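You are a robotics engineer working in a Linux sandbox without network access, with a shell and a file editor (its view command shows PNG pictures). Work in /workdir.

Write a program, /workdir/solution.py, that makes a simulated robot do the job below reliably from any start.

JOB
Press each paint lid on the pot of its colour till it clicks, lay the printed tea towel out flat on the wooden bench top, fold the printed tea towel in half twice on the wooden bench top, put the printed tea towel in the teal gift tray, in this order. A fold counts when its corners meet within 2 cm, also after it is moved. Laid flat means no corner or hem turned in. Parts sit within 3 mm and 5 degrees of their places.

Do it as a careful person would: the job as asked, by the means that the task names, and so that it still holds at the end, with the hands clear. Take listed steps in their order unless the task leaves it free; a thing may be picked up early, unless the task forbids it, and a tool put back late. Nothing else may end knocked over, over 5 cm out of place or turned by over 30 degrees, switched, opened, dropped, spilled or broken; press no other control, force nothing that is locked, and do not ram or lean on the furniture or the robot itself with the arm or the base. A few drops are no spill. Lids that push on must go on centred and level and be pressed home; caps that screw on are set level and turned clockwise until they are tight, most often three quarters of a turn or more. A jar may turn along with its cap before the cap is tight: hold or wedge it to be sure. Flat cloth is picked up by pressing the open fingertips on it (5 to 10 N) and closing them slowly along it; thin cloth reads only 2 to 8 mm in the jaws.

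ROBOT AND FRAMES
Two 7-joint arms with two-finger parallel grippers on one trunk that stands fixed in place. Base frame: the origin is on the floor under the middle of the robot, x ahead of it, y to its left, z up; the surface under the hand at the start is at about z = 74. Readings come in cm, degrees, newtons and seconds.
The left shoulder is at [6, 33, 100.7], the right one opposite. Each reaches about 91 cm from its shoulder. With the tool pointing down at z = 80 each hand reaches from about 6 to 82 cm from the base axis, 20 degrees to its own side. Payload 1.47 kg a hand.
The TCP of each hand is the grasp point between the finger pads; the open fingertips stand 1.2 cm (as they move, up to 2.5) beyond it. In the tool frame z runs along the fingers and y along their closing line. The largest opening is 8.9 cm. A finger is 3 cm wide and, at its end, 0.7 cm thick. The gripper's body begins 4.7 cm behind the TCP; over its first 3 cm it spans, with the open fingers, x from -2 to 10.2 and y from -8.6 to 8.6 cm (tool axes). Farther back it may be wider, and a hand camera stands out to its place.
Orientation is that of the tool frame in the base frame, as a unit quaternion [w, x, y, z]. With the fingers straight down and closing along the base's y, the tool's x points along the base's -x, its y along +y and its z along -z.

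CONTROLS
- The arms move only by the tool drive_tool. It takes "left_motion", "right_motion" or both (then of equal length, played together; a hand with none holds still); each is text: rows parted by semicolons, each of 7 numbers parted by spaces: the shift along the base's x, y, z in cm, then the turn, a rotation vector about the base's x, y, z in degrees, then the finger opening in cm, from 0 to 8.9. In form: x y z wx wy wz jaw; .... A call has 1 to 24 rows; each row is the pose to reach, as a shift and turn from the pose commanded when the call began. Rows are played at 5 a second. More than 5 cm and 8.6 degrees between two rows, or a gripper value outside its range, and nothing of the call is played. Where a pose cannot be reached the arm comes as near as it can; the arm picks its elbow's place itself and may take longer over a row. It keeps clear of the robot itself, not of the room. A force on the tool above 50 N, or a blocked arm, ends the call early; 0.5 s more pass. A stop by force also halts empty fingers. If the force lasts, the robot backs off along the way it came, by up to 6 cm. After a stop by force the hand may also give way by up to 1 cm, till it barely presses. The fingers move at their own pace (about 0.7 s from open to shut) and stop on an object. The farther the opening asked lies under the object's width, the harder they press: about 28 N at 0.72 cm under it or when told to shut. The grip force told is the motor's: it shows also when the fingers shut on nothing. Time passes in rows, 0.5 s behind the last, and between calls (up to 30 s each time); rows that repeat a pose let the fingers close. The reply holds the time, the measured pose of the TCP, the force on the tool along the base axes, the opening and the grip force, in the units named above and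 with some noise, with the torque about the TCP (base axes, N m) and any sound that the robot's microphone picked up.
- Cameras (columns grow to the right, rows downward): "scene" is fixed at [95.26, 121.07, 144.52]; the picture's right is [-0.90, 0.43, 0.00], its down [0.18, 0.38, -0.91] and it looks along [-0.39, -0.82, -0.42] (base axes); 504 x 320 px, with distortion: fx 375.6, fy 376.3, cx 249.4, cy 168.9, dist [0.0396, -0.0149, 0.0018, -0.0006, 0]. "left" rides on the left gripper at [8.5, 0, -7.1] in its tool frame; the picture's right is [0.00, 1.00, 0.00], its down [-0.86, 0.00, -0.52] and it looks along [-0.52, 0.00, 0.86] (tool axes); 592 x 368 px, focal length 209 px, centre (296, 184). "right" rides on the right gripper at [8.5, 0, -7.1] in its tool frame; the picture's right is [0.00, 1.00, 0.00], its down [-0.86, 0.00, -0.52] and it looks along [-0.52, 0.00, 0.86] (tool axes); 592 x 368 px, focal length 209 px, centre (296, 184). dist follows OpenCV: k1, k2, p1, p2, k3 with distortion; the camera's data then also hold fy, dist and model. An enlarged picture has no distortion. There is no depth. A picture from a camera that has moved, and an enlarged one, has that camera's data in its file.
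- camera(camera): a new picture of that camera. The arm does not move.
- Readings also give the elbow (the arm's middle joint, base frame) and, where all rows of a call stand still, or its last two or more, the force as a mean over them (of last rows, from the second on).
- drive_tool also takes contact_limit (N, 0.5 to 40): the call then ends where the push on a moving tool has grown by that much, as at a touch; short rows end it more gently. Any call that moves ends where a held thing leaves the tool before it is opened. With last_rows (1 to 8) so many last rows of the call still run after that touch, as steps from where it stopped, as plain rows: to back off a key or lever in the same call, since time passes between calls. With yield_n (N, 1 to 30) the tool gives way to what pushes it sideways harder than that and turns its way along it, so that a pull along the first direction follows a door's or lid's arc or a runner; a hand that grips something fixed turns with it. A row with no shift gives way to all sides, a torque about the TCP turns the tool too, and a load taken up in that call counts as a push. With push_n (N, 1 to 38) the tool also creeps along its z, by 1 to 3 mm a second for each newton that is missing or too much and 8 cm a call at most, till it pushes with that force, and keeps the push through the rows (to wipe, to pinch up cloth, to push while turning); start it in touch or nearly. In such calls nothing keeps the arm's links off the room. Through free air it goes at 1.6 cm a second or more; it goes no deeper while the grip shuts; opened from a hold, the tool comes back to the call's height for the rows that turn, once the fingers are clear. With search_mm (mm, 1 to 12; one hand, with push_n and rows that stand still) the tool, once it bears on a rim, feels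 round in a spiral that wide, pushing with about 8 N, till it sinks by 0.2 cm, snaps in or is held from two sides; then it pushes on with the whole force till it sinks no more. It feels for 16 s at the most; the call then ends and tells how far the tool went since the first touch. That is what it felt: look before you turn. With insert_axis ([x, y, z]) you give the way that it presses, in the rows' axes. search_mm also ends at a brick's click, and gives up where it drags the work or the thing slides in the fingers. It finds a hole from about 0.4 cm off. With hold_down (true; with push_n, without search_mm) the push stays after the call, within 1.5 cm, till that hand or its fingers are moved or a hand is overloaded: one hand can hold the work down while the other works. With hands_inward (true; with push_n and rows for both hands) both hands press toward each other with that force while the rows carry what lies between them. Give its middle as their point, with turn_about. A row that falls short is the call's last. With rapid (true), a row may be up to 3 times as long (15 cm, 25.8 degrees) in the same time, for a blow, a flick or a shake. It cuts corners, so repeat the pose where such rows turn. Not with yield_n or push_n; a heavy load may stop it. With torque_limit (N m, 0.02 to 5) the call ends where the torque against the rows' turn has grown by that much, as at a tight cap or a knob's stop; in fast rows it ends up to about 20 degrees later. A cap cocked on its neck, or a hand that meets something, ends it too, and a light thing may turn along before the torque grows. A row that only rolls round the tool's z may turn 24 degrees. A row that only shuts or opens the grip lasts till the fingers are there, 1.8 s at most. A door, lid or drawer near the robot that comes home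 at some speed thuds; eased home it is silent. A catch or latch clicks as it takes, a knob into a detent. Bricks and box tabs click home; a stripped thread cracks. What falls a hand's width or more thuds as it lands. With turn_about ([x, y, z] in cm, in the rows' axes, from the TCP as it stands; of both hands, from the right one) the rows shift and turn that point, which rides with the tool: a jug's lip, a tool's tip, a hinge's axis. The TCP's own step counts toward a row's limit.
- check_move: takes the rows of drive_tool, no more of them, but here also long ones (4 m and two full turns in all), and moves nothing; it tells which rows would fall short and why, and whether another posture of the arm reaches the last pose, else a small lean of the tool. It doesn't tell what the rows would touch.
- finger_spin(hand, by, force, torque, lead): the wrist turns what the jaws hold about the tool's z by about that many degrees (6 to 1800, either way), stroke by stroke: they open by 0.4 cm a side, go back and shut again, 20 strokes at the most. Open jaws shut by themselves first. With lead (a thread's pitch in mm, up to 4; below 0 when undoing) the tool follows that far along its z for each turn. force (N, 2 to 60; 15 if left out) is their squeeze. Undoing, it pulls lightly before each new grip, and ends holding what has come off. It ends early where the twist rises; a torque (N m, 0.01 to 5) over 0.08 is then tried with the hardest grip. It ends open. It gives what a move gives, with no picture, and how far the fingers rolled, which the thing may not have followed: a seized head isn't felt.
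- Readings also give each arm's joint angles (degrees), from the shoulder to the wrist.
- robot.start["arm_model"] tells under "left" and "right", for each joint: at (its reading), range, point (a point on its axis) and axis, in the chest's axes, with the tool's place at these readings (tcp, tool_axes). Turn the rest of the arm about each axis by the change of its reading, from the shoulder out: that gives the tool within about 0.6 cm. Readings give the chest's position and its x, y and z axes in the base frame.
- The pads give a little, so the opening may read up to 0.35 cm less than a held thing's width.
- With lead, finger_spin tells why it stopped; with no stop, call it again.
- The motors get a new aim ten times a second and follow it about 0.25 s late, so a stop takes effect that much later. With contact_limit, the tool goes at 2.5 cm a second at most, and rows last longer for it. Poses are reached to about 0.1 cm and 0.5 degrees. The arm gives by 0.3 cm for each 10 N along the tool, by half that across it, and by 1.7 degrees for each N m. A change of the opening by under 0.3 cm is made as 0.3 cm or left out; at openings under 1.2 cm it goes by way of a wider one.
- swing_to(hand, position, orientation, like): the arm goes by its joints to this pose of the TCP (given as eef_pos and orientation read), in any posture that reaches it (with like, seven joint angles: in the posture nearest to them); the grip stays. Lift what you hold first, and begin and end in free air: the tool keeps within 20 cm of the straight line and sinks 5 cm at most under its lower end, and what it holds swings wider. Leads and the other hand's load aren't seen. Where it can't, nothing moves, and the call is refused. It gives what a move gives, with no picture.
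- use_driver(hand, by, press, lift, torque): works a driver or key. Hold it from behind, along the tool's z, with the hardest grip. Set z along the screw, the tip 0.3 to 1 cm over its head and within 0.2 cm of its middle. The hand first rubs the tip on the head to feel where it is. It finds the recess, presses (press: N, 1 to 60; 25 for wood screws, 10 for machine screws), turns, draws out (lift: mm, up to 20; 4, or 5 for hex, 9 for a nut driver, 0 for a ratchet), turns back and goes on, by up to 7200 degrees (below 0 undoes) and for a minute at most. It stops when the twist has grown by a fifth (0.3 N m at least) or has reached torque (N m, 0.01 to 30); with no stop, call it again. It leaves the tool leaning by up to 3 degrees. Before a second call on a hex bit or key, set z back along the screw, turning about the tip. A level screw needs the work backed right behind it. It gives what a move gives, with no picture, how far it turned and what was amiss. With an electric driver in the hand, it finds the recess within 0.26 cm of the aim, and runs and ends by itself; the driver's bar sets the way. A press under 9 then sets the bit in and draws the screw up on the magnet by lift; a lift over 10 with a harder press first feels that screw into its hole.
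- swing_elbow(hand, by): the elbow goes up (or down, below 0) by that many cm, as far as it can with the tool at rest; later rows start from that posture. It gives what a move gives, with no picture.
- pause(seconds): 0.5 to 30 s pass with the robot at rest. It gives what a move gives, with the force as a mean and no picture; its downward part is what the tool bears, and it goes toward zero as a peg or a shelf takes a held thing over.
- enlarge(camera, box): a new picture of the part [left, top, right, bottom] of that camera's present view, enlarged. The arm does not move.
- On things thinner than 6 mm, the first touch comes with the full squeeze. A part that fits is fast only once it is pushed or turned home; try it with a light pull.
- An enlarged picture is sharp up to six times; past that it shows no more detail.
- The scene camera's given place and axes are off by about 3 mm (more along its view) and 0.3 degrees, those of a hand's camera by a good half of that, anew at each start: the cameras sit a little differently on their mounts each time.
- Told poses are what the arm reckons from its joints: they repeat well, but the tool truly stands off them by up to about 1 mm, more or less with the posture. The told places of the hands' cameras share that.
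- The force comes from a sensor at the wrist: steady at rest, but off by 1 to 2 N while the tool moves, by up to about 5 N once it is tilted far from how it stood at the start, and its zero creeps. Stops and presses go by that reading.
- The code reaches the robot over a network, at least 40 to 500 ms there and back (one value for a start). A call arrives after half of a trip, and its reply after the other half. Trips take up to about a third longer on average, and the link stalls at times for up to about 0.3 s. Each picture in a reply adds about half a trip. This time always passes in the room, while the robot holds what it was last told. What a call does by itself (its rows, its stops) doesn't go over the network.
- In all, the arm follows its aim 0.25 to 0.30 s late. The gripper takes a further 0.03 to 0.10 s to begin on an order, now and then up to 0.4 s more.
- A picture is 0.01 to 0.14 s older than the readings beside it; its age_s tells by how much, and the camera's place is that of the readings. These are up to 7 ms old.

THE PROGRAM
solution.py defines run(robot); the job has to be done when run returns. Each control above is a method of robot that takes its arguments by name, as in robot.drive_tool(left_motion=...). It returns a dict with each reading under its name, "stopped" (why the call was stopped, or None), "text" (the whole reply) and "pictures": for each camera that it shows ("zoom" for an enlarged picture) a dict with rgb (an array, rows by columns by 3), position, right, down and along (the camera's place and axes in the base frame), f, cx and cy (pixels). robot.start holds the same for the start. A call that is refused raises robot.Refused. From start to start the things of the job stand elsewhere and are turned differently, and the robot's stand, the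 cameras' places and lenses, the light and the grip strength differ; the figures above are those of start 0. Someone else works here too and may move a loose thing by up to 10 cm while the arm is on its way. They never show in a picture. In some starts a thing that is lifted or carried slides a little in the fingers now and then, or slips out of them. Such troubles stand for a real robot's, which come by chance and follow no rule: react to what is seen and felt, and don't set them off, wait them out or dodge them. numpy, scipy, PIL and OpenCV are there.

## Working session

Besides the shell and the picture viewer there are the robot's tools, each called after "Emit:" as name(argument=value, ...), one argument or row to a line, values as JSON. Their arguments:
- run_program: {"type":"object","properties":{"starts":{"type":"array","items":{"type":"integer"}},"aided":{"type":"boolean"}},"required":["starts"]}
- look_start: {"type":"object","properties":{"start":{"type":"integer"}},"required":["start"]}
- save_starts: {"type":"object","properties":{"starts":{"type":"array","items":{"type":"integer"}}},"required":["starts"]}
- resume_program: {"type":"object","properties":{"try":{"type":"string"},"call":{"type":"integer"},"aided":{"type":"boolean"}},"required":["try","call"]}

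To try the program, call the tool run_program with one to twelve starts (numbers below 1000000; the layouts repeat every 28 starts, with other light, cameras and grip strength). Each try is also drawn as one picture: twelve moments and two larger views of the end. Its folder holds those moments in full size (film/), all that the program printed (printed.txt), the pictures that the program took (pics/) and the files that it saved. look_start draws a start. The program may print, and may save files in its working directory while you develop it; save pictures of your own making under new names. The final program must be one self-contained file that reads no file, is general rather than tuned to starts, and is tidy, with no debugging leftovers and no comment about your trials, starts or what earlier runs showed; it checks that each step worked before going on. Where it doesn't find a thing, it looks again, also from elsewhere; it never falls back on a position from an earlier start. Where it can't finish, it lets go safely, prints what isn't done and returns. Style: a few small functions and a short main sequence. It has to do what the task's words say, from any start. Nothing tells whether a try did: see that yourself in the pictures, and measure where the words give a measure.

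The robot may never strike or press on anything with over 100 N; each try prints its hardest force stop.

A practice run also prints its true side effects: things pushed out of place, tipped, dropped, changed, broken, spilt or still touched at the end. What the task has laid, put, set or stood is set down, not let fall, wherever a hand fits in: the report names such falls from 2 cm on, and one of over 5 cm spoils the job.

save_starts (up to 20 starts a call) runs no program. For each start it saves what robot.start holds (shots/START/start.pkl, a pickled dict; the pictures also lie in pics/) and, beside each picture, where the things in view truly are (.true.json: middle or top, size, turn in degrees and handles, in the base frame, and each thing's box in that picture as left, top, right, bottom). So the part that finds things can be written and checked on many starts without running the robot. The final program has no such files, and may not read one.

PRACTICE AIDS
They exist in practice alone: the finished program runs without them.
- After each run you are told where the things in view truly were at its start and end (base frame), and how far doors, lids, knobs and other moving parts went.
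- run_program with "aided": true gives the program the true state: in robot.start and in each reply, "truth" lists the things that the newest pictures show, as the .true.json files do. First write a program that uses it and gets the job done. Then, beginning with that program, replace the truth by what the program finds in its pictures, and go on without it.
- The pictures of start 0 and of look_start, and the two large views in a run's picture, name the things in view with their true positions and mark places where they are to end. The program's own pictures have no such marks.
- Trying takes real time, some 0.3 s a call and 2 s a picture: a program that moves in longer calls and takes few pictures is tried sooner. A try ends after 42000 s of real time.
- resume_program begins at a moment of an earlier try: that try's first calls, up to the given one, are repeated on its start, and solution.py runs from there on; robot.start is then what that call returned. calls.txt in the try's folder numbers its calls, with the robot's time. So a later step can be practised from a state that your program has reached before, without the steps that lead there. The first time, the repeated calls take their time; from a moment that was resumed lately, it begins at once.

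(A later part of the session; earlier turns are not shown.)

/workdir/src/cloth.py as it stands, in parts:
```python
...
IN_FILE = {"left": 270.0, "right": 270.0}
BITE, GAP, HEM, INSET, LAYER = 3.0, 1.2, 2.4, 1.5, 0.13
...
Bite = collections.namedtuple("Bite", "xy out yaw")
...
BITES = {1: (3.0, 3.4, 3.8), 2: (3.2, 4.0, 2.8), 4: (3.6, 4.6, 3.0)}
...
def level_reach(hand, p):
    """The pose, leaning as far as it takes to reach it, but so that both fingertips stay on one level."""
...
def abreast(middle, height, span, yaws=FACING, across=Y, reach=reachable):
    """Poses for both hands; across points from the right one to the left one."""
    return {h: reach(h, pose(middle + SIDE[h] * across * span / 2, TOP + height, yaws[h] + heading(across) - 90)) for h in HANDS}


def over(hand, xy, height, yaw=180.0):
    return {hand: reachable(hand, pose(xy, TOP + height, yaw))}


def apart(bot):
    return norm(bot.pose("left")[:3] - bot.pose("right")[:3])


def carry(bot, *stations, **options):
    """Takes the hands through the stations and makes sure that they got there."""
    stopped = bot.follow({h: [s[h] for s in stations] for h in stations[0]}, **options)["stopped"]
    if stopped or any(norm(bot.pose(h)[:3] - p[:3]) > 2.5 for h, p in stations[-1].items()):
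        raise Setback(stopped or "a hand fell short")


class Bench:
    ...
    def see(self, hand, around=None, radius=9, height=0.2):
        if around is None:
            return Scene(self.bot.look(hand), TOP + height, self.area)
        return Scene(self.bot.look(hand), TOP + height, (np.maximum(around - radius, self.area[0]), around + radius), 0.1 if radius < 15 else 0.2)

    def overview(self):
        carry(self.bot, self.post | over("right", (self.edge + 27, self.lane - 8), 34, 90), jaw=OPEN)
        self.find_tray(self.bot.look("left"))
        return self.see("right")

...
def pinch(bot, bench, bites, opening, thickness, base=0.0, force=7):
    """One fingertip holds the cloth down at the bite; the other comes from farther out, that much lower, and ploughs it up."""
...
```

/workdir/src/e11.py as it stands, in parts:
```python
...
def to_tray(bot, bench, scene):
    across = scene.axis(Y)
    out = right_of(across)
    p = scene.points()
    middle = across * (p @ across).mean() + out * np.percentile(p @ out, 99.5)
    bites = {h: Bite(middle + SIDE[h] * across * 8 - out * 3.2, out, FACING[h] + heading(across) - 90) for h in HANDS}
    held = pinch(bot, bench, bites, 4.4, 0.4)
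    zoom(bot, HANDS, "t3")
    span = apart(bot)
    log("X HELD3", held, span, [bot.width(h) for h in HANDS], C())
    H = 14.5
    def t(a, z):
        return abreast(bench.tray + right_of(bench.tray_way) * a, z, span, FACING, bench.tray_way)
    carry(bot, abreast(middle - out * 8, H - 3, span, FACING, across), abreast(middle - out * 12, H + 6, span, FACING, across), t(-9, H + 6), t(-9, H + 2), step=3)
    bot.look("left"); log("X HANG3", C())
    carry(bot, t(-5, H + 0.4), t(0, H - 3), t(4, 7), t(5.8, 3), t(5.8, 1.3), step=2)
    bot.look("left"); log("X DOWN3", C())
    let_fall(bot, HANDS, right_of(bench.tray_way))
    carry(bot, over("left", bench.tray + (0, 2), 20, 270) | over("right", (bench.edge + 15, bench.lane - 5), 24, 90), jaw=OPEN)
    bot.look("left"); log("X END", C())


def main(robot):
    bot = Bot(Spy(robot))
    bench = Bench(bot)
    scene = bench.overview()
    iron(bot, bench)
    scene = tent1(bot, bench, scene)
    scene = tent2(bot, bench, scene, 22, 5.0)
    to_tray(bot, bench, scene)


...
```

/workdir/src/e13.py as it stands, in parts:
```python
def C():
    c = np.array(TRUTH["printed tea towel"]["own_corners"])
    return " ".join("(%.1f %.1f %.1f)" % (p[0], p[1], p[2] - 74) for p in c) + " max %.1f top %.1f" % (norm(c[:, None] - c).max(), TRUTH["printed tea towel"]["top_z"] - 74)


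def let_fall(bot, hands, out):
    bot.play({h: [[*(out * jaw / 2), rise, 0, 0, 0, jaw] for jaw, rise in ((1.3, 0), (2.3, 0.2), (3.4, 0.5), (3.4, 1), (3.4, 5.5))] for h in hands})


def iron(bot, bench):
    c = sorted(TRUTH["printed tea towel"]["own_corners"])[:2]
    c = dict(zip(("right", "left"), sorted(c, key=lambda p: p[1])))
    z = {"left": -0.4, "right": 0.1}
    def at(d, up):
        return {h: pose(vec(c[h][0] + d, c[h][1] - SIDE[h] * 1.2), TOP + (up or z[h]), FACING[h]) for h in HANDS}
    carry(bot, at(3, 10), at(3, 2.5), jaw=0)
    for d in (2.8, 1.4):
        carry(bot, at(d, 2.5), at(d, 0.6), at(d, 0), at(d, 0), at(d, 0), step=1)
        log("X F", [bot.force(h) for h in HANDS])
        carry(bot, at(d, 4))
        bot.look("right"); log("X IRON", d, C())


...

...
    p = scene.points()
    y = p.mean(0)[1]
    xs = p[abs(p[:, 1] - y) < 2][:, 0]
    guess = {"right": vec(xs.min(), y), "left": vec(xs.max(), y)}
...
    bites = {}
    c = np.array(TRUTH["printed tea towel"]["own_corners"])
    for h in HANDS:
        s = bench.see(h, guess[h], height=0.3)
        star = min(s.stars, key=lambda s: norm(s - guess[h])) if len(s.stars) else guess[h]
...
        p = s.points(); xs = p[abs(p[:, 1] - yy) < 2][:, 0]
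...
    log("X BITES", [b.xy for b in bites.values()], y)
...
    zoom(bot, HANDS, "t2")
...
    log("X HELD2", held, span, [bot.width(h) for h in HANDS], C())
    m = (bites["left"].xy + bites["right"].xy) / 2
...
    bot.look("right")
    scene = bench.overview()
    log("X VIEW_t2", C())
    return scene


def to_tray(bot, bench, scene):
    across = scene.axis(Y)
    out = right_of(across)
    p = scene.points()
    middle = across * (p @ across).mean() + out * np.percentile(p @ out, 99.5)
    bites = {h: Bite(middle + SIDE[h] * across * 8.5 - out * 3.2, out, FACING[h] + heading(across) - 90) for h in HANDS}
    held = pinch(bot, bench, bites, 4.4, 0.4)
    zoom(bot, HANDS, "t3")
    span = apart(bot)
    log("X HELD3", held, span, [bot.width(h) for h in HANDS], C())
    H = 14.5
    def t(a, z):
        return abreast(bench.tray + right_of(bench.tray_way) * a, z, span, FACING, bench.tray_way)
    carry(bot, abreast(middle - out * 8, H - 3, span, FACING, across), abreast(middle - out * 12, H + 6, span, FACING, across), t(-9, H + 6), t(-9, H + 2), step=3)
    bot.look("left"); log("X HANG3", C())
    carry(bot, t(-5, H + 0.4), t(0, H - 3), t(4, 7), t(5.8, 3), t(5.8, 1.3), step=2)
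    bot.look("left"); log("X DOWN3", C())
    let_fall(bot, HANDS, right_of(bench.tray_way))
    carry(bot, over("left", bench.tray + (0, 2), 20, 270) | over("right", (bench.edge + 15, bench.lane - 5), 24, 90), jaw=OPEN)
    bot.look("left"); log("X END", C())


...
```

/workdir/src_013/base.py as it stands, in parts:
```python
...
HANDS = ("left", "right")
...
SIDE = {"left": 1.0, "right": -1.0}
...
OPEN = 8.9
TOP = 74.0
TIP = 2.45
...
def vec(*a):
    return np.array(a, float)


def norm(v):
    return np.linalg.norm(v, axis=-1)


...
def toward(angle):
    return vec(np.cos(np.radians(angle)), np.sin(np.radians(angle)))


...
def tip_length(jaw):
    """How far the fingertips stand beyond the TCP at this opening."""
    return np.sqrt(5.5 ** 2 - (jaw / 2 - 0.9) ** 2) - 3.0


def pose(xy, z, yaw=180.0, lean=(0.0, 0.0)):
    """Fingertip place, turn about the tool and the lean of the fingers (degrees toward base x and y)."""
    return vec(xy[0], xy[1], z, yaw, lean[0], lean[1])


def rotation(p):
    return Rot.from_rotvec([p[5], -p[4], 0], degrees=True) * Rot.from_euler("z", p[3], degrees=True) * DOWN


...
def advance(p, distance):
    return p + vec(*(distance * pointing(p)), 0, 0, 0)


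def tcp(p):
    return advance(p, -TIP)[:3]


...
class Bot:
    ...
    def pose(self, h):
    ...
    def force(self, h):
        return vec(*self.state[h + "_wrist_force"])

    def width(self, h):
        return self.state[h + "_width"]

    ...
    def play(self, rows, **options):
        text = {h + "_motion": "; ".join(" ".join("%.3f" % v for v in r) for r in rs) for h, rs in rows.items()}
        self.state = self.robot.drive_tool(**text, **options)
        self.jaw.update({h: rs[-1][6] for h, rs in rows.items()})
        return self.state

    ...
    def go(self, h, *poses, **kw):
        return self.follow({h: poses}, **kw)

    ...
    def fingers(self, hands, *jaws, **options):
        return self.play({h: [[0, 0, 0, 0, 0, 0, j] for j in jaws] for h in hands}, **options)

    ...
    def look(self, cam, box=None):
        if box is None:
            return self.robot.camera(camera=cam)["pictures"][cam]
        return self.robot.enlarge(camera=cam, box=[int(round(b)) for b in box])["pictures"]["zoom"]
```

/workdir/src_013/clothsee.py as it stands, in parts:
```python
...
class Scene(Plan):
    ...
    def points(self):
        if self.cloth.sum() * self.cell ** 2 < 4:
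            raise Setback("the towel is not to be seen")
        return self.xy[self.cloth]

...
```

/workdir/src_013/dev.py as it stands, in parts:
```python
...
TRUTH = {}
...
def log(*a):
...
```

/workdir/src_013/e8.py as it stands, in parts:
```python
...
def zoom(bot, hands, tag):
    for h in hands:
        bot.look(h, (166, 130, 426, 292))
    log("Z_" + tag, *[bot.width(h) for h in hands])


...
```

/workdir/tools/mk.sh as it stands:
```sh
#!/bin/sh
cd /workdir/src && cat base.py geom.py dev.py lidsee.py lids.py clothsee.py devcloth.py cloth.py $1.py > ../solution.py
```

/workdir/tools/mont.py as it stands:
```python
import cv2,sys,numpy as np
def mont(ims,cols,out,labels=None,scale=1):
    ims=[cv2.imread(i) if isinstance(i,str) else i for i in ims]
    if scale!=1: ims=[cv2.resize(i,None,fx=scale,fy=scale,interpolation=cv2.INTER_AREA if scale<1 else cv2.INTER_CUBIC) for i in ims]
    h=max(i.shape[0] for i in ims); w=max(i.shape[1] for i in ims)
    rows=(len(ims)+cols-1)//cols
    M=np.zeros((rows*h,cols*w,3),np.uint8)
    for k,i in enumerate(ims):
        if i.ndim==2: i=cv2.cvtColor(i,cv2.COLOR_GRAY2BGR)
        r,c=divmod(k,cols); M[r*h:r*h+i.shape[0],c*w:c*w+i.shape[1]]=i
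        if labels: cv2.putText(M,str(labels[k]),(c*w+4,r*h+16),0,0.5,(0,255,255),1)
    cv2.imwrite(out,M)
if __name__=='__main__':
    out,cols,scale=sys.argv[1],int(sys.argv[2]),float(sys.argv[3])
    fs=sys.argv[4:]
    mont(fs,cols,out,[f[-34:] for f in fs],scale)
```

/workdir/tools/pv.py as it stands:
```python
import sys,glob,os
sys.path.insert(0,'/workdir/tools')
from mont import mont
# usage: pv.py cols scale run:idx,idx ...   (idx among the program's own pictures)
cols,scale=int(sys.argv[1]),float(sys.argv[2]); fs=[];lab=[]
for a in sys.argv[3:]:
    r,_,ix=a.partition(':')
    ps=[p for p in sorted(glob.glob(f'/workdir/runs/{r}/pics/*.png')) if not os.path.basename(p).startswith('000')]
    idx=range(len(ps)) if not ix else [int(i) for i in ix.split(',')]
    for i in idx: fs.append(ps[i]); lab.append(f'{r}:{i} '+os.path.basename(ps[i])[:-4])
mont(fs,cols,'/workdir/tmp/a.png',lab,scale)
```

```bash
cd /workdir && grep -v "^#\|TRAYSEEN" runs/016_start24/log.txt | cut -c1-260;  python tools/pv.py 3 1 016_start24:10,11,12,14,16,17,19,20,21
```

```text
X STARS [50.89, 4.93] [51.28, -24.57] [50.46, -10.08] (74.7 -27.9 1.5) (74.5 6.6 1.6) (26.7 7.0 1.1) (26.9 -27.1 1.1) max 59.3 top 1.6
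PRESS {'left': np.float64(1.5999999999999999), 'right': np.float64(4.8)} [[-0.01, -0.03, 0.0], [-0.02, 0.14, 0.0]]
X HELD True 32.5 [0.23, 0.23]
X HANG (19.1 -29.6 -5.5) (19.4 5.4 -5.8) (16.5 6.2 -5.4) (17.4 -27.7 -5.6) max 35.9 top 18.4
X VIEW_t1 (26.4 -29.8 0.1) (25.6 5.5 0.1) (26.3 6.1 0.9) (26.7 -27.8 1.2) max 35.9 top 1.6
X BITES [array([ 48.4       , -12.01510271]), array([ 26.3       , -11.39455913])] -11.02
PRESS {'left': np.float64(1.7), 'right': np.float64(2.4)} [[-0.06, -0.02, -0.01], [0.05, 0.01, -0.01]]
Z_t2 0.36 0.23
X HELD2 True 22.4 [0.36, 0.23] (27.9 -28.6 0.1) (26.5 3.9 0.1) (27.0 3.9 1.1) (28.4 -26.6 1.3) max 32.5 top 4.0
X UP2 (34.9 -18.9 0.1) (35.8 -6.3 0.1) (27.5 -9.5 2.3) (28.5 -13.0 2.9) max 12.6 top 20.1
X HANG2 (30.2 -4.0 0.1) (22.1 0.1 0.1) (18.9 -13.9 -4.8) (20.5 -11.3 -3.3) max 15.8 top 12.8
X DOWN2 (33.9 -4.0 0.1) (25.8 1.3 0.1) (26.5 -15.5 0.7) (26.9 -12.7 0.1) max 16.8 top 4.9
X VIEW_t2 (33.9 -4.1 0.1) (25.8 1.3 0.1) (26.5 -15.5 0.7) (26.9 -12.7 0.1) max 16.8 top 4.7
PRESS {'left': np.float64(1.5999999999999999), 'right': np.float64(0.1)} [[-0.07, 0.06, 0.0], [0.04, 0.01, -0.01]]
Z_t3 0.32 0.23
X HELD3 True 21.07 [0.32, 0.23] (33.7 -4.1 0.1) (25.7 1.3 0.1) (26.5 -15.4 0.4) (27.2 -12.9 0.1) max 16.7 top 4.7
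X HANG3 (32.7 23.2 0.5) (31.5 23.6 0.5) (23.8 15.7 0.6) (27.4 15.8 0.8) max 11.6 top 17.8
X DOWN3 (32.6 23.1 0.5) (31.4 23.6 0.5) (24.9 15.2 1.4) (28.3 15.7 0.5) max 11.1 top 5.4
X END (32.6 23.1 0.5) (31.4 23.6 0.5) (24.9 15.2 1.4) (28.3 15.7 0.5) max 11.1 top 5.0
```

View /workdir/tmp/a.png

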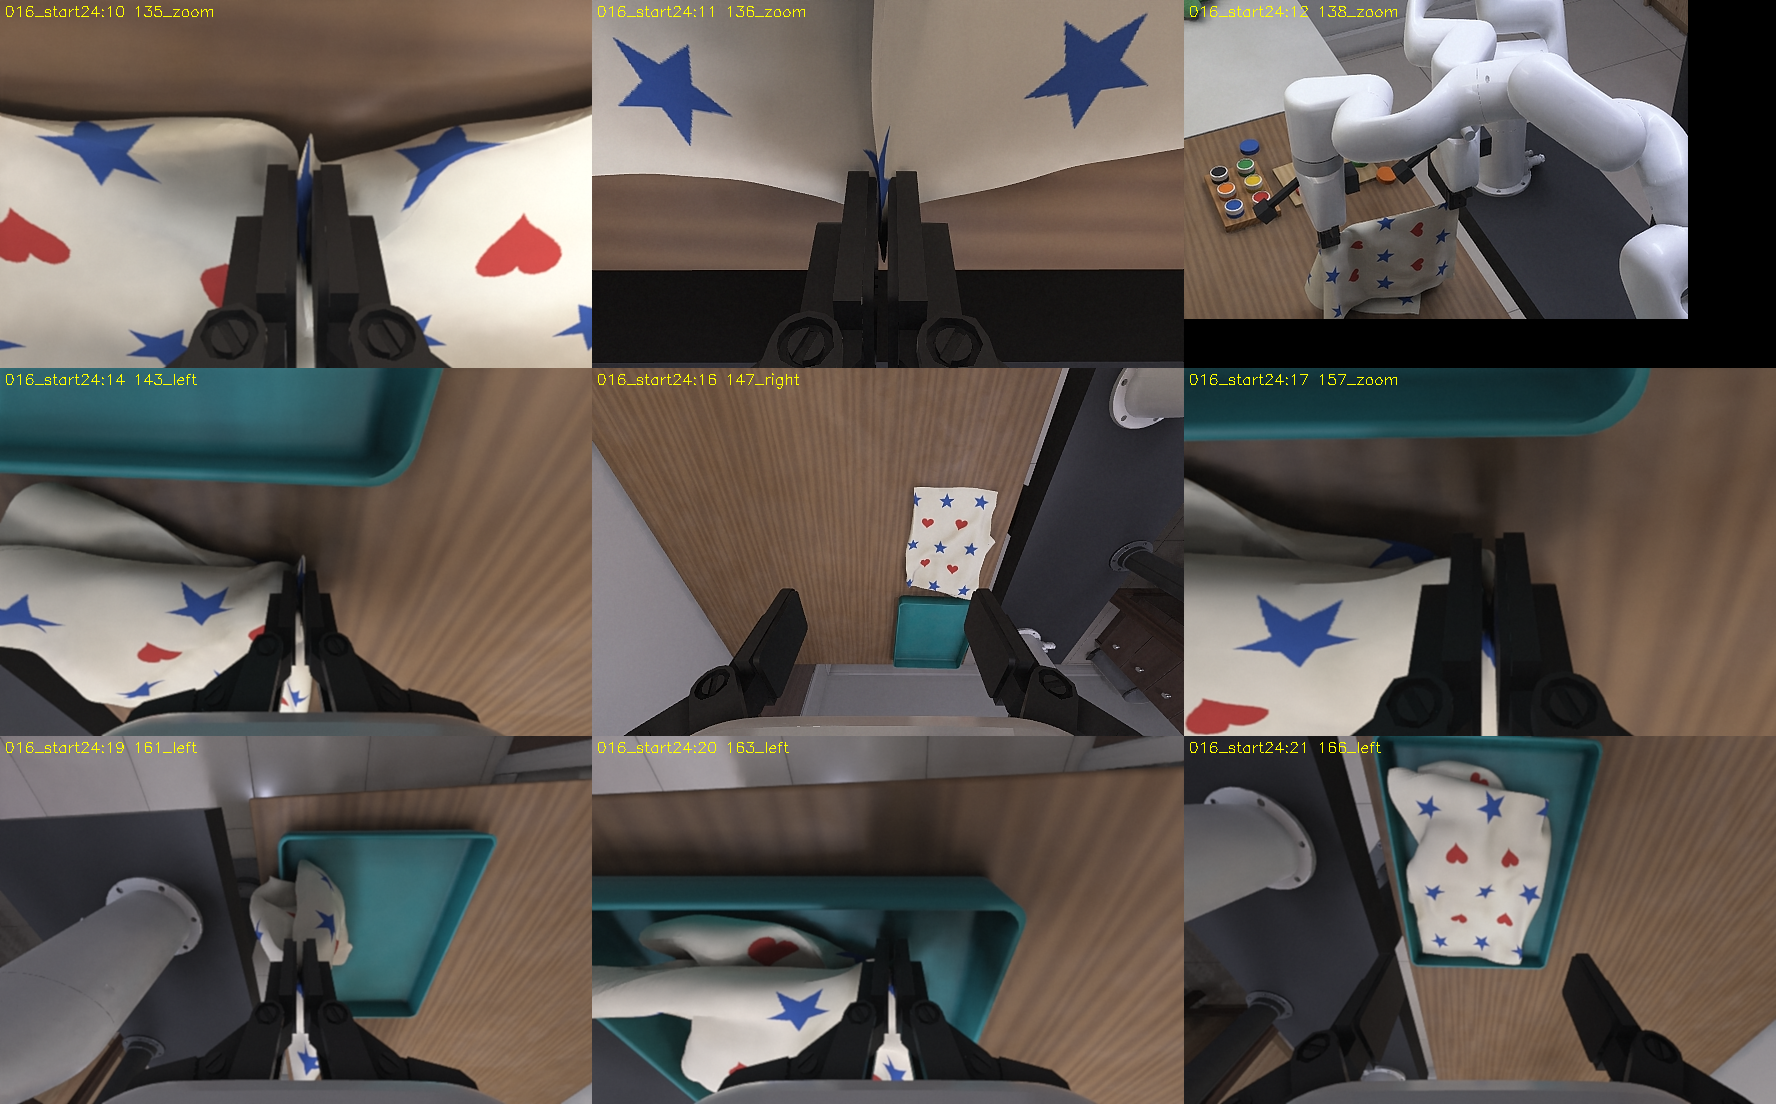

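```bash
cd /workdir
python - <<'EOF'
s=open('src/e11.py').read()
s=s.replace("    iron(bot, bench)\n","").replace("tent2(bot, bench, scene, 22, 5.0)","tent2(bot, bench, scene)")
a,b=s.index("def tent2"),s.index("def to_tray")
s=s[:a]+'''def tent2(bot, bench, scene):
    YAWS = {"left": 270.0, "right": 180.0}
    p = scene.points()
    y = p.mean(0)[1]
    xs = p[abs(p[:, 1] - y) < 2][:, 0]
    guess = {"right": vec(xs.min(), y), "left": vec(xs.max(), y)}
    carry(bot, {h: level_reach(h, pose(guess[h] - SIDE[h] * X * 1.5, TOP + 10, YAWS[h] - 90)) for h in HANDS}, jaw=OPEN)
    bites = {}
    c = np.array(TRUTH["printed tea towel"]["own_corners"])
    for h in HANDS:
        s = bench.see(h, guess[h], height=0.3)
        star = min(s.stars, key=lambda s: norm(s - guess[h])) if len(s.stars) else guess[h]
        yy = star[1] + 0.6 if h == "left" else c[:, 1].mean() + 1.85
        p = s.points(); xs = p[abs(p[:, 1] - yy) < 2][:, 0]
        bites[h] = Bite(vec(xs.max() - 1.5, yy), 0 * X, 180) if h == "left" else Bite(vec(xs.min() + 3.2, yy), -X, 90)
    log("X BITES", [b.xy for b in bites.values()], y)
    held = pinch(bot, bench, {"right": bites["right"]}, 4.4, 0.26)
    carry(bot, {"right": pose(bites["right"].xy, TOP + 0.6, 90)})
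    held = pinch(bot, bench, {"left": bites["left"]}, 4.4, 0, 0.13)
    zoom(bot, HANDS, "t2")
    span = norm(bites["left"].xy - bites["right"].xy)
    log("X HELD2", held, span, [bot.width(h) for h in HANDS], C())
    m = (bites["left"].xy + bites["right"].xy) / 2
    x, y, H = bench.edge, bench.lane + 6, 15.5
    carry(bot, abreast(m, H + 3, span, YAWS, X), step=2.5)
    bot.look("scene", (130, 110, 250, 186)); log("X UP2", C())
    carry(bot, *(abreast(m + (vec(x - 3, y) - m) * k * k, H + 3, span, YAWS, toward(90 * k)) for k in np.linspace(0, 1, 7)), abreast(vec(x - 3, y), H - 4, span, YAWS), step=3.5)
    bot.look("right"); log("X HANG2", C())
    carry(bot, *(abreast(vec(x + a, y), z, span, YAWS) for a, z in ((H - 5, 5), (H + 3, 2), (H + 5, 0.9))), step=2.5)
    bot.look("right"); log("X DOWN2", C())
    bot.play({h: [[*(out * jaw / 2), rise, 0, 0, 0, jaw] for jaw, rise in ((1.3, 0), (2.3, 0.2), (3.4, 0.5), (3.4, 1), (3.4, 5.5))] for h, out in (("left", X), ("right", -Y))})
    carry(bot, bench.post | over("right", (x + 12, y - 8), 16, 90), jaw=OPEN)
    bot.look("right")
    scene = bench.overview()
    log("X VIEW_t2", C())
    return scene


'''+s[b:]
s=s.replace("across * 8 - out * 3.2","across * 8.5 - out * 3.2")
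open('src/e13.py','w').write(s)
EOF
tools/mk.sh e13
```

```text
(no output)
```

Emit:
resume_program(
  try="013_start24",
  call=77,
  aided=true,
)

```text
start 24: the program ran to its end; ended at 281 s after 63 calls; force stops 0; side effects: none; picture: runs/017_start24/film.png
truly, at the start (base frame, cm): red paint lid middle [43.4, -45.1, 75.5], turned -151.0 degrees; yellow paint lid middle [27.1, -66.1, 74.6], turned 152.0 degrees; green paint lid middle [30.4, -48.8, 75.5], turned 130.0 degrees; blue paint lid middle [49.6, -63.5, 74.6], turned -60.0 degrees; orange paint lid middle [27.2, -42.2, 75.1], turned -1.0 degrees; black paint lid middle [36.3, -62.8, 74.6], turned -109.0 degrees; printed tea towel middle [63.2, 34.3, 76.0], its own corners [[67.9, 40.7, 74.1], [60.5, 40.2, 74.1], [64.6, 36.1, 74.8], [66.4, 40.2, 75.3]], 21% lying open; wooden bench top top [62.3, -12.8, 74.0], turned 90.0 degrees; towel tray top [35.1, 28.4, 74.4], turned -92.0 degrees; teal gift tray middle [35.1, 28.4, 75.7], turned -92.0 degrees; lid board middle [37.6, -48.7, 74.4], turned -86.0 degrees; paint set middle [55.3, -48.8, 76.1], turned -90.0 degrees
truly, at the end (base frame, cm): red paint lid middle [43.4, -45.1, 75.5], turned -151.0 degrees; blue paint lid middle [49.6, -63.5, 74.6], turned -60.0 degrees; orange paint lid middle [27.2, -42.2, 75.1], turned -1.0 degrees; black paint lid middle [36.3, -62.8, 74.6], turned -109.0 degrees; printed tea towel middle [33.9, 29.6, 75.8], its own corners [[33.0, 24.3, 74.5], [28.9, 25.8, 74.5], [24.9, 16.4, 75.2], [26.9, 15.8, 74.5]], 27% lying open; wooden bench top top [62.3, -12.8, 74.0], turned 90.0 degrees; towel tray top [35.1, 28.4, 74.4], turned -92.0 degrees; teal gift tray middle [35.1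, 28.4, 75.7], turned -92.0 degrees; lid board middle [37.6, -48.7, 74.4], turned -86.0 degrees
```

```bash
cd /workdir && grep -v "^#\|TRAYSEEN\|PRESS" runs/017_start24/log.txt | cut -c1-260; grep PIC runs/017_start24/log.txt | cut -d' ' -f4,5,6 | tr '\n' ';'
```

```text
X STARS [50.9, 4.92] [51.3, -24.57] [50.47, -10.08] (74.7 -27.9 1.5) (74.5 6.6 1.6) (26.7 7.0 1.1) (26.9 -27.1 1.1) max 59.3 top 1.6
X HELD True 32.56 [0.23, 0.32]
X HANG (18.8 -29.6 -5.5) (19.6 5.4 -5.8) (16.4 6.4 -5.5) (17.1 -27.6 -6.0) max 36.1 top 18.4
X VIEW_t1 (26.3 -29.6 0.1) (25.6 5.7 0.1) (26.4 6.4 0.8) (26.4 -27.6 1.3) max 36.0 top 1.6
X BITES [array([ 48.4       , -10.65250488]), array([28.1  , -9.425])] -10.84
Z_open 4.45
Z_t2 0.49 0.23
X HELD2 True 20.34 [0.49, 0.23] (28.4 -29.4 0.1) (27.3 5.5 0.1) (27.7 4.9 1.3) (28.5 -26.9 1.2) max 34.9 top 3.9
X UP2 (33.3 -17.6 0.1) (38.3 -2.5 0.1) (25.6 -8.3 7.0) (27.2 -14.3 5.1) max 17.0 top 20.0
X HANG2 (31.3 -7.5 0.1) (20.2 3.0 -0.6) (16.4 -16.5 -0.4) (27.1 -14.7 0.1) max 19.9 top 13.1
X DOWN2 (34.9 -8.6 0.1) (24.0 2.8 0.1) (28.1 -16.3 0.8) (31.7 -15.6 0.1) max 19.9 top 5.6
X VIEW_t2 (34.9 -8.6 0.1) (24.0 2.8 0.1) (28.1 -16.2 0.9) (31.7 -15.6 0.1) max 19.9 top 5.1
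Z_open 4.45 4.45
Z_t3 0.4 0.23
X HELD3 True 17.1 [0.4, 0.23] (34.8 -8.6 0.1) (24.0 2.7 0.1) (26.9 -15.7 0.9) (30.6 -15.5 0.1) max 19.4 top 5.5
X HANG3 (32.9 24.4 0.5) (28.9 25.8 0.5) (25.1 17.9 0.7) (25.8 16.0 0.7) max 11.0 top 19.1
X DOWN3 (33.0 24.3 0.5) (28.9 25.8 0.5) (24.7 16.4 1.2) (26.7 15.8 0.5) max 11.5 top 5.9
X END (33.0 24.3 0.5) (28.9 25.8 0.5) (24.9 16.4 1.2) (26.9 15.8 0.5) max 11.3 top 5.3
0 left [[74.7,;1 left [[74.7,;2 right [[74.7,;3 left [[74.7,;4 right [[74.7,;5 left [[18.8,;6 left [[26.3,;7 right [[26.3,;8 left [[26.3,;9 right [[26.3,;10 right [166,;11 left [166,;12 right [166,;13 scene [130,;14 right [[31.3,;15 right [[34.9,;16 right [[34.9,;17 left [[34.9,;18 right [[34.9,;19 left [166,;20 right [166,;21 left [166,;22 right [166,;23 left [[32.9,;24 left [[33.0,;25 left [[33.0,;
```

```bash
cd /workdir && sed -n '/X BITES/,/X HELD2/p' runs/017_start24/log.txt | cut -c1-200;  python tools/pv.py 3 1 017_start24:9,10,12
```

```text
X BITES [array([ 48.4       , -10.65250488]), array([28.1  , -9.425])] -10.84
#23 [317] t=212.1  r n=4 [25.92, -9.46, 75.54, 90.08, 2.92, 0.0] F[0.2, -0.4, 0.1] w4.45 j7=148 |   
#24 [326] t=213.7  r n=4 [25.87, -9.42, 74.11, 90.08, 3.41, -0.16] F[0.3, -0.3, 0.3] w4.45 j7=149 |   
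#25 [335] t=214.8  r n=1 [25.89, -9.39, 74.06, 90.08, 3.32, -0.08] F[0.3, -1.4, 3.9] w4.45 j7=149 |   
PRESS {'right': np.float64(3.8)} [[0.07, 0.13, 0.03]]
#26 [339] PIC 10 right [166, 130, 426, 292] [[26.3, -29.6, 74.1], [25.6, 5.7, 74.1], [26.4, 6.4, 74.8], [26.4, -27.6, 75.3]] 0.52 75.6
Z_open 4.45
#27 [372] t=217.7  r n=8 [28.12, -9.28, 74.24, 90.24, 5.11, 0.25] F[-1.5, 0.0, 5.6] w0.52 j7=149 |   
#28 [394] t=219.4  r n=2 [28.06, -9.51, 76.72, 89.84, 0.32, -0.16] F[0.2, -0.3, 0.0] w0.23 j7=139 |   
#29 [408] t=220.5  r n=1 [28.14, -9.44, 74.62, 89.84, -0.24, 0.08] F[0.2, -0.4, 0.6] w0.23 j7=137 |   
#30 [431] t=222.1  l n=4 [48.37, -10.7, 75.61, 180.34, 0.11, 0.11] F[0.0, -0.1, 0.1] w4.36 j7=22 |   
#31 [450] t=223.7  l n=4 [48.45, -10.58, 74.19, 179.77, -0.0, -0.34] F[0.1, 0.8, 1.8] w4.36 j7=21 |   
PRESS {'left': np.float64(1.7)} [[-0.01, 0.01, -0.01]]
#32 [504] t=227.5  l n=8 [48.41, -10.72, 74.27, 179.77, 0.11, -0.46] F[-0.6, 0.2, 5.3] w0.49 j7=21 |   
#33 [526] t=228.7  l n=2 [48.4, -10.53, 76.38, 179.77, -0.23, 0.23] F[-0.6, 0.0, -0.5] w0.49 j7=22 |   
#34 [533] PIC 11 left [166, 130, 426, 292] [[28.4, -29.4, 74.1], [27.3, 5.5, 74.1], [27.7, 4.9, 75.3], [28.5, -26.9, 75.2]] 0.46 77.9
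#35 [541] PIC 12 right [166, 130, 426, 292] [[28.4, -29.4, 74.1], [27.3, 5.5, 74.1], [27.7, 4.9, 75.3], [28.5, -26.9, 75.2]] 0.46 77.9
Z_t2 0.49 0.23
X HELD2 True 20.34 [0.49, 0.23] (28.4 -29.4 0.1) (27.3 5.5 0.1) (27.7 4.9 1.3) (28.5 -26.9 1.2) max 34.9 top 3.9
```

View /workdir/tmp/a.png

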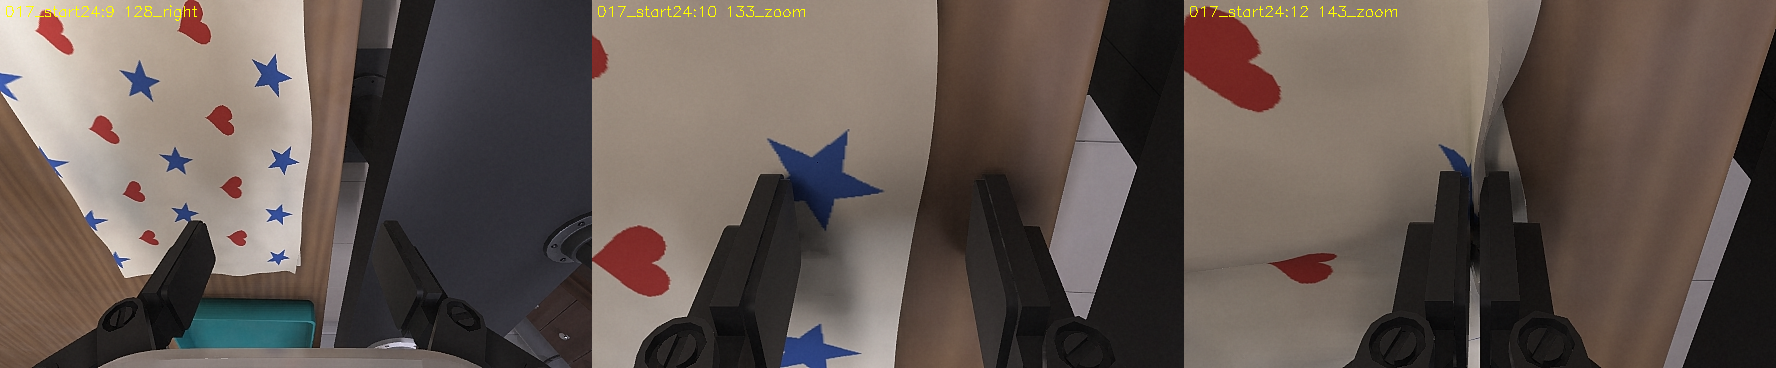

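```bash
cd /workdir
python - <<'EOF'
s=open('src/e13.py').read()
s=s.replace("def tent2",'''def peel(bot, hand, edge, out, yaw, opening=3.4, slide=1.3):
    def at(inner, jaw, z, step):
        tilt = step / (max(jaw, 1.3) + 0.4)
        return advance(pose(inner + out * jaw / 2, TOP + z - tilt * jaw / 2, yaw, -out * np.degrees(tilt)), TIP - tip_length(jaw))
    first = edge - out * (opening - 0.8)
    last = first - out * slide
    carry(bot, *({hand: at(first, opening, z, 0)} for z in (8, 3.5, 1.5)), jaw=opening)
    zero = bot.force(hand)[2]
    z = 0.25
    for _ in range(4):
        carry(bot, {hand: at(first, opening, z, 0)}, step=0.4)
        f = bot.force(hand)[2] - zero
        log("X TOUCH", z, f, bot.pose(hand), bot.state[hand + "_ft_torque"])
        if f > 1.2:
            break
        z -= 0.1
    def rel(a, ps, jaws):
        return [[*(tcp(p) - tcp(a)), *(rotation(p) * rotation(a).inv()).as_rotvec(degrees=True), j] for p, j in zip(ps, jaws)]
    z2 = z - (8 - f) / 33
    a, b = at(first, opening, z, 0), at(last, opening, z2, LAYER)
    bot.play({hand: rel(a, [at((first + last) / 2, opening, z, 0), at(last, opening, z, 0), at(last, opening, z, 0), b], [opening] * 4)})
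    zoom(bot, [hand], "slid")
    log("X SLID", bot.force(hand), bot.state[hand + "_ft_torque"], C())
    jaws = (*np.arange(opening, 1.3, -0.5), 0)
    bot.play({hand: rel(b, [at(last, j, z2, LAYER) for j in jaws], jaws)})
    bot.go(hand, pose(last, TOP + 2.7, yaw), step=1.5)
    zoom(bot, [hand], "peeled")
    log("X PEELED", bot.width(hand), C())
    return last


def tent2''')
s=s.replace('''    held = pinch(bot, bench, {"right": bites["right"]}, 4.4, 0.26)
''','''    bites["right"] = bites["right"]._replace(xy=peel(bot, "right", bites["right"].xy - 3.2 * X, -X, 90))
''')
s=s.replace('''log("X UP2", C())
''','''log("X UP2", C())
    if "max 1" in C() and "max 1." not in C():
        return 1 / 0
''')
open('src/e14.py','w').write(s)
EOF
tools/mk.sh e14
```

```text
(no output)
```

Emit:
resume_program(
  try="013_start24",
  call=77,
  aided=true,
)

```text
start 24: the program ran to its end; ended at 237 s after 39 calls; force stops 0; side effects: tea towel is still touched; picture: runs/018_start24/film.png
truly, at the start (base frame, cm): red paint lid middle [43.4, -45.1, 75.5], turned -151.0 degrees; yellow paint lid middle [27.1, -66.1, 74.6], turned 152.0 degrees; green paint lid middle [30.4, -48.8, 75.5], turned 130.0 degrees; blue paint lid middle [49.6, -63.5, 74.6], turned -60.0 degrees; orange paint lid middle [27.2, -42.2, 75.1], turned -1.0 degrees; black paint lid middle [36.3, -62.8, 74.6], turned -109.0 degrees; printed tea towel middle [63.2, 34.3, 76.0], its own corners [[67.9, 40.7, 74.1], [60.5, 40.2, 74.1], [64.6, 36.1, 74.8], [66.4, 40.2, 75.3]], 21% lying open; wooden bench top top [62.3, -12.8, 74.0], turned 90.0 degrees; towel tray top [35.1, 28.4, 74.4], turned -92.0 degrees; teal gift tray middle [35.1, 28.4, 75.7], turned -92.0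 degrees; lid board middle [37.6, -48.7, 74.4], turned -86.0 degrees; paint set middle [55.3, -48.8, 76.1], turned -90.0 degrees
truly, at the end (base frame, cm): red paint lid middle [43.4, -45.1, 75.5], turned -151.0 degrees; green paint lid middle [30.4, -48.8, 75.5], turned 130.0 degrees; blue paint lid middle [49.6, -63.5, 74.6], turned -60.0 degrees; orange paint lid middle [27.2, -42.2, 75.1], turned -1.0 degrees; printed tea towel middle [41.4, -10.6, 82.8], its own corners [[35.4, -19.4, 74.1], [40.2, -0.7, 74.1], [27.0, -7.5, 79.8], [27.4, -14.0, 79.0]], 18% lying open; wooden bench top top [62.3, -12.8, 74.0], turned 90.0 degrees; towel tray top [35.1, 28.4, 74.4], turned -92.0 degrees; paint set middle [55.3, -48.8, 76.1], turned -90.0 degrees; teal gift tray middle [35.1, 28.4, 75.7], turned -92.0 degrees; lid board middle [37.6, -48.7, 74.4], turned -86.0 degrees
```

```bash
cd /workdir && grep -v "^#\|TRAYSEEN\|PRESS" runs/018_start24/log.txt | cut -c1-260; grep PIC runs/018_start24/log.txt | cut -d' ' -f4,5,6 | tr '\n' ';'
```

```text
X STARS [50.9, 4.92] [51.28, -24.56] [50.47, -10.07] (74.7 -27.9 1.5) (74.5 6.6 1.6) (26.7 7.0 1.1) (26.9 -27.1 1.1) max 59.3 top 1.6
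X HELD True 32.53 [0.23, 0.32]
X HANG (19.0 -29.6 -5.6) (19.3 5.5 -5.9) (16.2 6.4 -5.5) (17.2 -27.6 -6.0) max 36.1 top 18.3
X VIEW_t1 (26.3 -29.6 0.1) (25.6 5.6 0.1) (26.4 6.3 0.9) (26.5 -27.6 1.3) max 35.9 top 1.6
X BITES [array([ 48.4       , -10.69788255]), array([28.2  , -9.475])] -10.88
X TOUCH 0.25 1.1 [25.89, -9.43, 74.3, 90.16, 0.0, 0.0] [0.08, 0.01, -0.01]
X TOUCH 0.15 4.1 [25.89, -9.42, 74.26, 90.16, 0.16, 0.16] [0.03, -0.03, -0.04]
Z_slid 3.44
X SLID [0.2, -1.4, 5.3] [0.01, -0.08, -0.02] (26.3 -29.4 0.1) (25.7 5.3 0.1) (26.3 6.0 0.8) (26.6 -27.4 1.2) max 35.4 top 1.6
Z_peeled 0.2
X PEELED 0.2 (26.3 -29.1 0.1) (25.6 4.9 0.1) (26.6 4.9 1.3) (26.4 -26.7 1.2) max 34.0 top 3.6
Z_t2 1.08 0.2
X HELD2 True 19.54 [1.08, 0.2] (27.8 -29.5 0.1) (27.3 5.2 0.1) (28.2 4.8 1.4) (27.8 -26.9 1.2) max 34.7 top 3.9
X UP2 (35.4 -19.4 0.1) (40.2 -0.7 0.1) (27.0 -6.9 5.8) (27.4 -14.1 5.0) max 19.3 top 19.7
Traceback (most recent call last):
  File "solution.py", line 1236, in run
    main(robot)
    ~~~~^^^^^^^
  File "solution.py", line 1230, in main
    scene = tent2(bot, bench, scene)
  File "solution.py", line 1190, in tent2
    return 1 / 0
           ~~^~~
ZeroDivisionError: division by zero

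0 left [[74.7,;1 left [[74.7,;2 right [[74.7,;3 left [[74.7,;4 right [[74.7,;5 left [[19.0,;6 left [[26.3,;7 right [[26.3,;8 left [[26.3,;9 right [[26.3,;10 right [166,;11 right [166,;12 left [166,;13 right [166,;14 scene [130,;
```

```bash
cd /workdir && python tools/pv.py 2 1 018_start24:10,11,13,14
```

```text
(no output)
```

View /workdir/tmp/a.png

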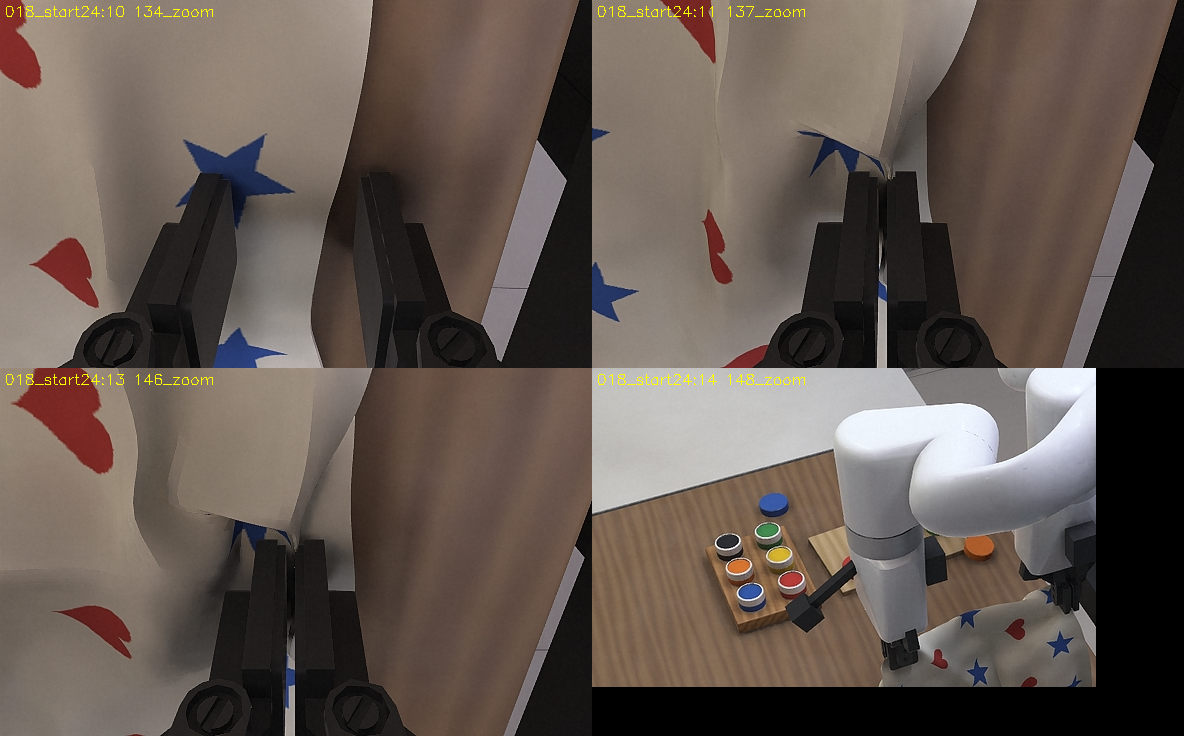

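```bash
cd /workdir
sed -n '/X BITES/,/X HELD2/p' runs/016_start24/log.txt | cut -c1-220 | grep "^#2[5-7]"; wc -l runs/018_start24/calls.txt; grep -n "VIEW_t1" -B2 runs/018_start24/log.txt | cut -c1-80; grep "#18 \|#20 " runs/018_start24/log.txt | cut -c1-60; tail -32 runs/018_start24/calls.txt | cut -c1-70 | head -22
python - <<'EOF'
s=open('src/e13.py').read()
a,b=s.index("def tent2"),s.index("def to_tray")
s=s[:a]+'''def tent2(bot, bench, scene):
    YAWS = IN_FILE
    W = 7.0
    p = scene.points()
    y = p.mean(0)[1]
    xs = p[abs(p[:, 1] - y) < 2][:, 0]
    guess = {"right": vec(xs.min(), y), "left": vec(xs.max(), y)}
    carry(bot, {h: level_reach(h, pose(guess[h] - SIDE[h] * X * 1.5, TOP + 10, YAWS[h] - 90)) for h in HANDS}, jaw=OPEN)
    bites = {}
    for h in HANDS:
        s = bench.see(h, guess[h], height=0.3)
        c = np.array(TRUTH["printed tea towel"]["own_corners"])
        star = min(s.stars, key=lambda s: norm(s - guess[h])) if len(s.stars) else guess[h]
        yy = star[1] if h == "left" else c[:, 1].mean()
        p = s.points(); xs = p[abs(abs(p[:, 1] - yy) - W / 2) < 0.7][:, 0]
        bites[h] = Bite(vec(xs.max() - 1.5, yy), 0 * X, 180) if h == "left" else Bite(vec(xs.min() + 2, yy), 0 * X, 180)
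        log("X BITE", bites[h].xy, y, C())
        held = pinch(bot, bench, {h: bites[h]}, W, 0, 0.13, 8 if h == "left" else 14)
    zoom(bot, HANDS, "t2")
    span = 21
    log("X HELD2", held, span, [bot.width(h) for h in HANDS], C())
    m = (bites["left"].xy + bites["right"].xy) / 2
    span = min(20.5, apart(bot))
    x, y, H = bench.edge, bench.lane + 6, 17.5 - W / 2
    carry(bot, abreast(m, H + 3, span, YAWS, X), step=2.5)
    bot.look("scene", (150, 125, 270, 201)); log("X UP2", C())
    if "max 1" in C() and "max 1." not in C():
        return 1 / 0
    carry(bot, *(abreast(m + (vec(x - 3, y) - m) * k * k, H + 3, span, YAWS, toward(90 * k)) for k in np.linspace(0, 1, 7)), abreast(vec(x - 3, y), H - 4, span, YAWS), step=3.5)
    bot.look("left"); log("X HANG2", C())
    carry(bot, *(abreast(vec(x + a, y), z, span, YAWS) for a, z in ((H - 5, 5), (H + 3, 2), (H + 5, 0.9))), step=2.5)
    bot.look("left"); log("X DOWN2", C())
    let_fall(bot, HANDS, X)
    carry(bot, bench.post | over("right", (x + 12, y - 8), 16, 180), jaw=OPEN)
    bot.look("right")
    scene = bench.overview()
    log("X VIEW_t2", C())
    return scene


'''+s[b:]
open('src/e15.py','w').write(s)
EOF
tools/mk.sh e15
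```

```text
#25 [269] t=217.7  l n=8 [48.37, -12.25, 74.28, 179.89, 0.23, -0.11] F[-1.7, -0.4, 9.1] w0.59 j7=23 | r n=8 [26.65, -11.04, 74.29, 180.23, 0.46, 0.57] F[1.6, 0.4, 8.0] w0.68 j7=53 |   
#26 [290] t=219.4  l n=2 [48.42, -11.75, 76.15, 179.89, -0.34, 0.23] F[-0.2, 0.3, -0.2] w0.36 j7=23 | r n=2 [26.02, -11.75, 76.09, 180.23, -0.8, -0.23] F[0.2, -0.2, 0.2] w0.23 j7=55 |   
#27 [295] PIC 10 left [166, 130, 426, 292] [[27.9, -28.6, 74.1], [26.5, 3.9, 74.1], [27.0, 3.9, 75.1], [28.4, -26.6, 75.3]] 0.46 78.0
116 runs/018_start24/calls.txt
25-TRAYSEEN [34.93, 28.29] [29.88, 22.72] 87.68 [35.1, 28.4, 74.4] -92.0
26-#19 [205] PIC 7 right [[26.3, -29.6, 74.1], [25.6, 5.6, 74.1], [26.4, 6.3, 74
27:X VIEW_t1 (26.3 -29.6 0.1) (25.6 5.6 0.1) (26.4 6.3 0.9) (26.5 -27.6 1.3) max
#18 [203] PIC 6 left [[26.3, -29.6, 74.1], [25.6, 5.6, 74.1]
#20 [212] t=210.5  l n=11 [48.55, -10.76, 84.1, 180.11, -0.0
85 178.1 s camera
86 179.9 s drive_tool
87 181.7 s drive_tool
88 189.8 s drive_tool
89 191.6 s drive_tool
90 195.6 s drive_tool
91 195.9 s camera
92 200.0 s drive_tool
93 202.1 s drive_tool
94 205.4 s drive_tool
95 205.7 s camera
96 206.5 s camera
97 210.5 s drive_tool
98 210.8 s camera
99 211.3 s camera
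100 213.2 s drive_tool
101 214.8 s drive_tool
102 215.8 s drive_tool
103 217.4 s drive_tool
104 217.7 s enlarge
105 219.9 s drive_tool
106 221.6 s drive_tool
```

Emit:
resume_program(
  try="013_start24",
  call=77,
  aided=true,
)

```text
start 24: the program ran to its end; ended at 286 s after 62 calls; force stops 0; side effects: none; picture: runs/019_start24/film.png
truly, at the start (base frame, cm): red paint lid middle [43.4, -45.1, 75.5], turned -151.0 degrees; yellow paint lid middle [27.1, -66.1, 74.6], turned 152.0 degrees; green paint lid middle [30.4, -48.8, 75.5], turned 130.0 degrees; blue paint lid middle [49.6, -63.5, 74.6], turned -60.0 degrees; orange paint lid middle [27.2, -42.2, 75.1], turned -1.0 degrees; black paint lid middle [36.3, -62.8, 74.6], turned -109.0 degrees; printed tea towel middle [63.2, 34.3, 76.0], its own corners [[67.9, 40.7, 74.1], [60.5, 40.2, 74.1], [64.6, 36.1, 74.8], [66.4, 40.2, 75.3]], 21% lying open; wooden bench top top [62.3, -12.8, 74.0], turned 90.0 degrees; towel tray top [35.1, 28.4, 74.4], turned -92.0 degrees; teal gift tray middle [35.1, 28.4, 75.7], turned -92.0 degrees; lid board middle [37.6, -48.7, 74.4], turned -86.0 degrees; paint set middle [55.3, -48.8, 76.1], turned -90.0 degrees
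truly, at the end (base frame, cm): red paint lid middle [43.4, -45.1, 75.5], turned -151.0 degrees; blue paint lid middle [49.6, -63.5, 74.6], turned -60.0 degrees; orange paint lid middle [27.2, -42.2, 75.1], turned -1.0 degrees; black paint lid middle [36.3, -62.8, 74.6], turned -109.0 degrees; printed tea towel middle [35.2, 27.3, 75.1], its own corners [[26.5, 15.7, 74.8], [25.4, 17.1, 74.6], [26.1, 15.3, 75.2], [29.9, 16.6, 74.5]], 26% lying open; wooden bench top top [62.3, -12.8, 74.0], turned 90.0 degrees; towel tray top [35.1, 28.4, 74.4], turned -92.0 degrees; teal gift tray middle [35.1, 28.4, 75.7], turned -92.0 degrees; lid board middle [37.6, -48.7, 74.4], turned -86.0 degrees
```

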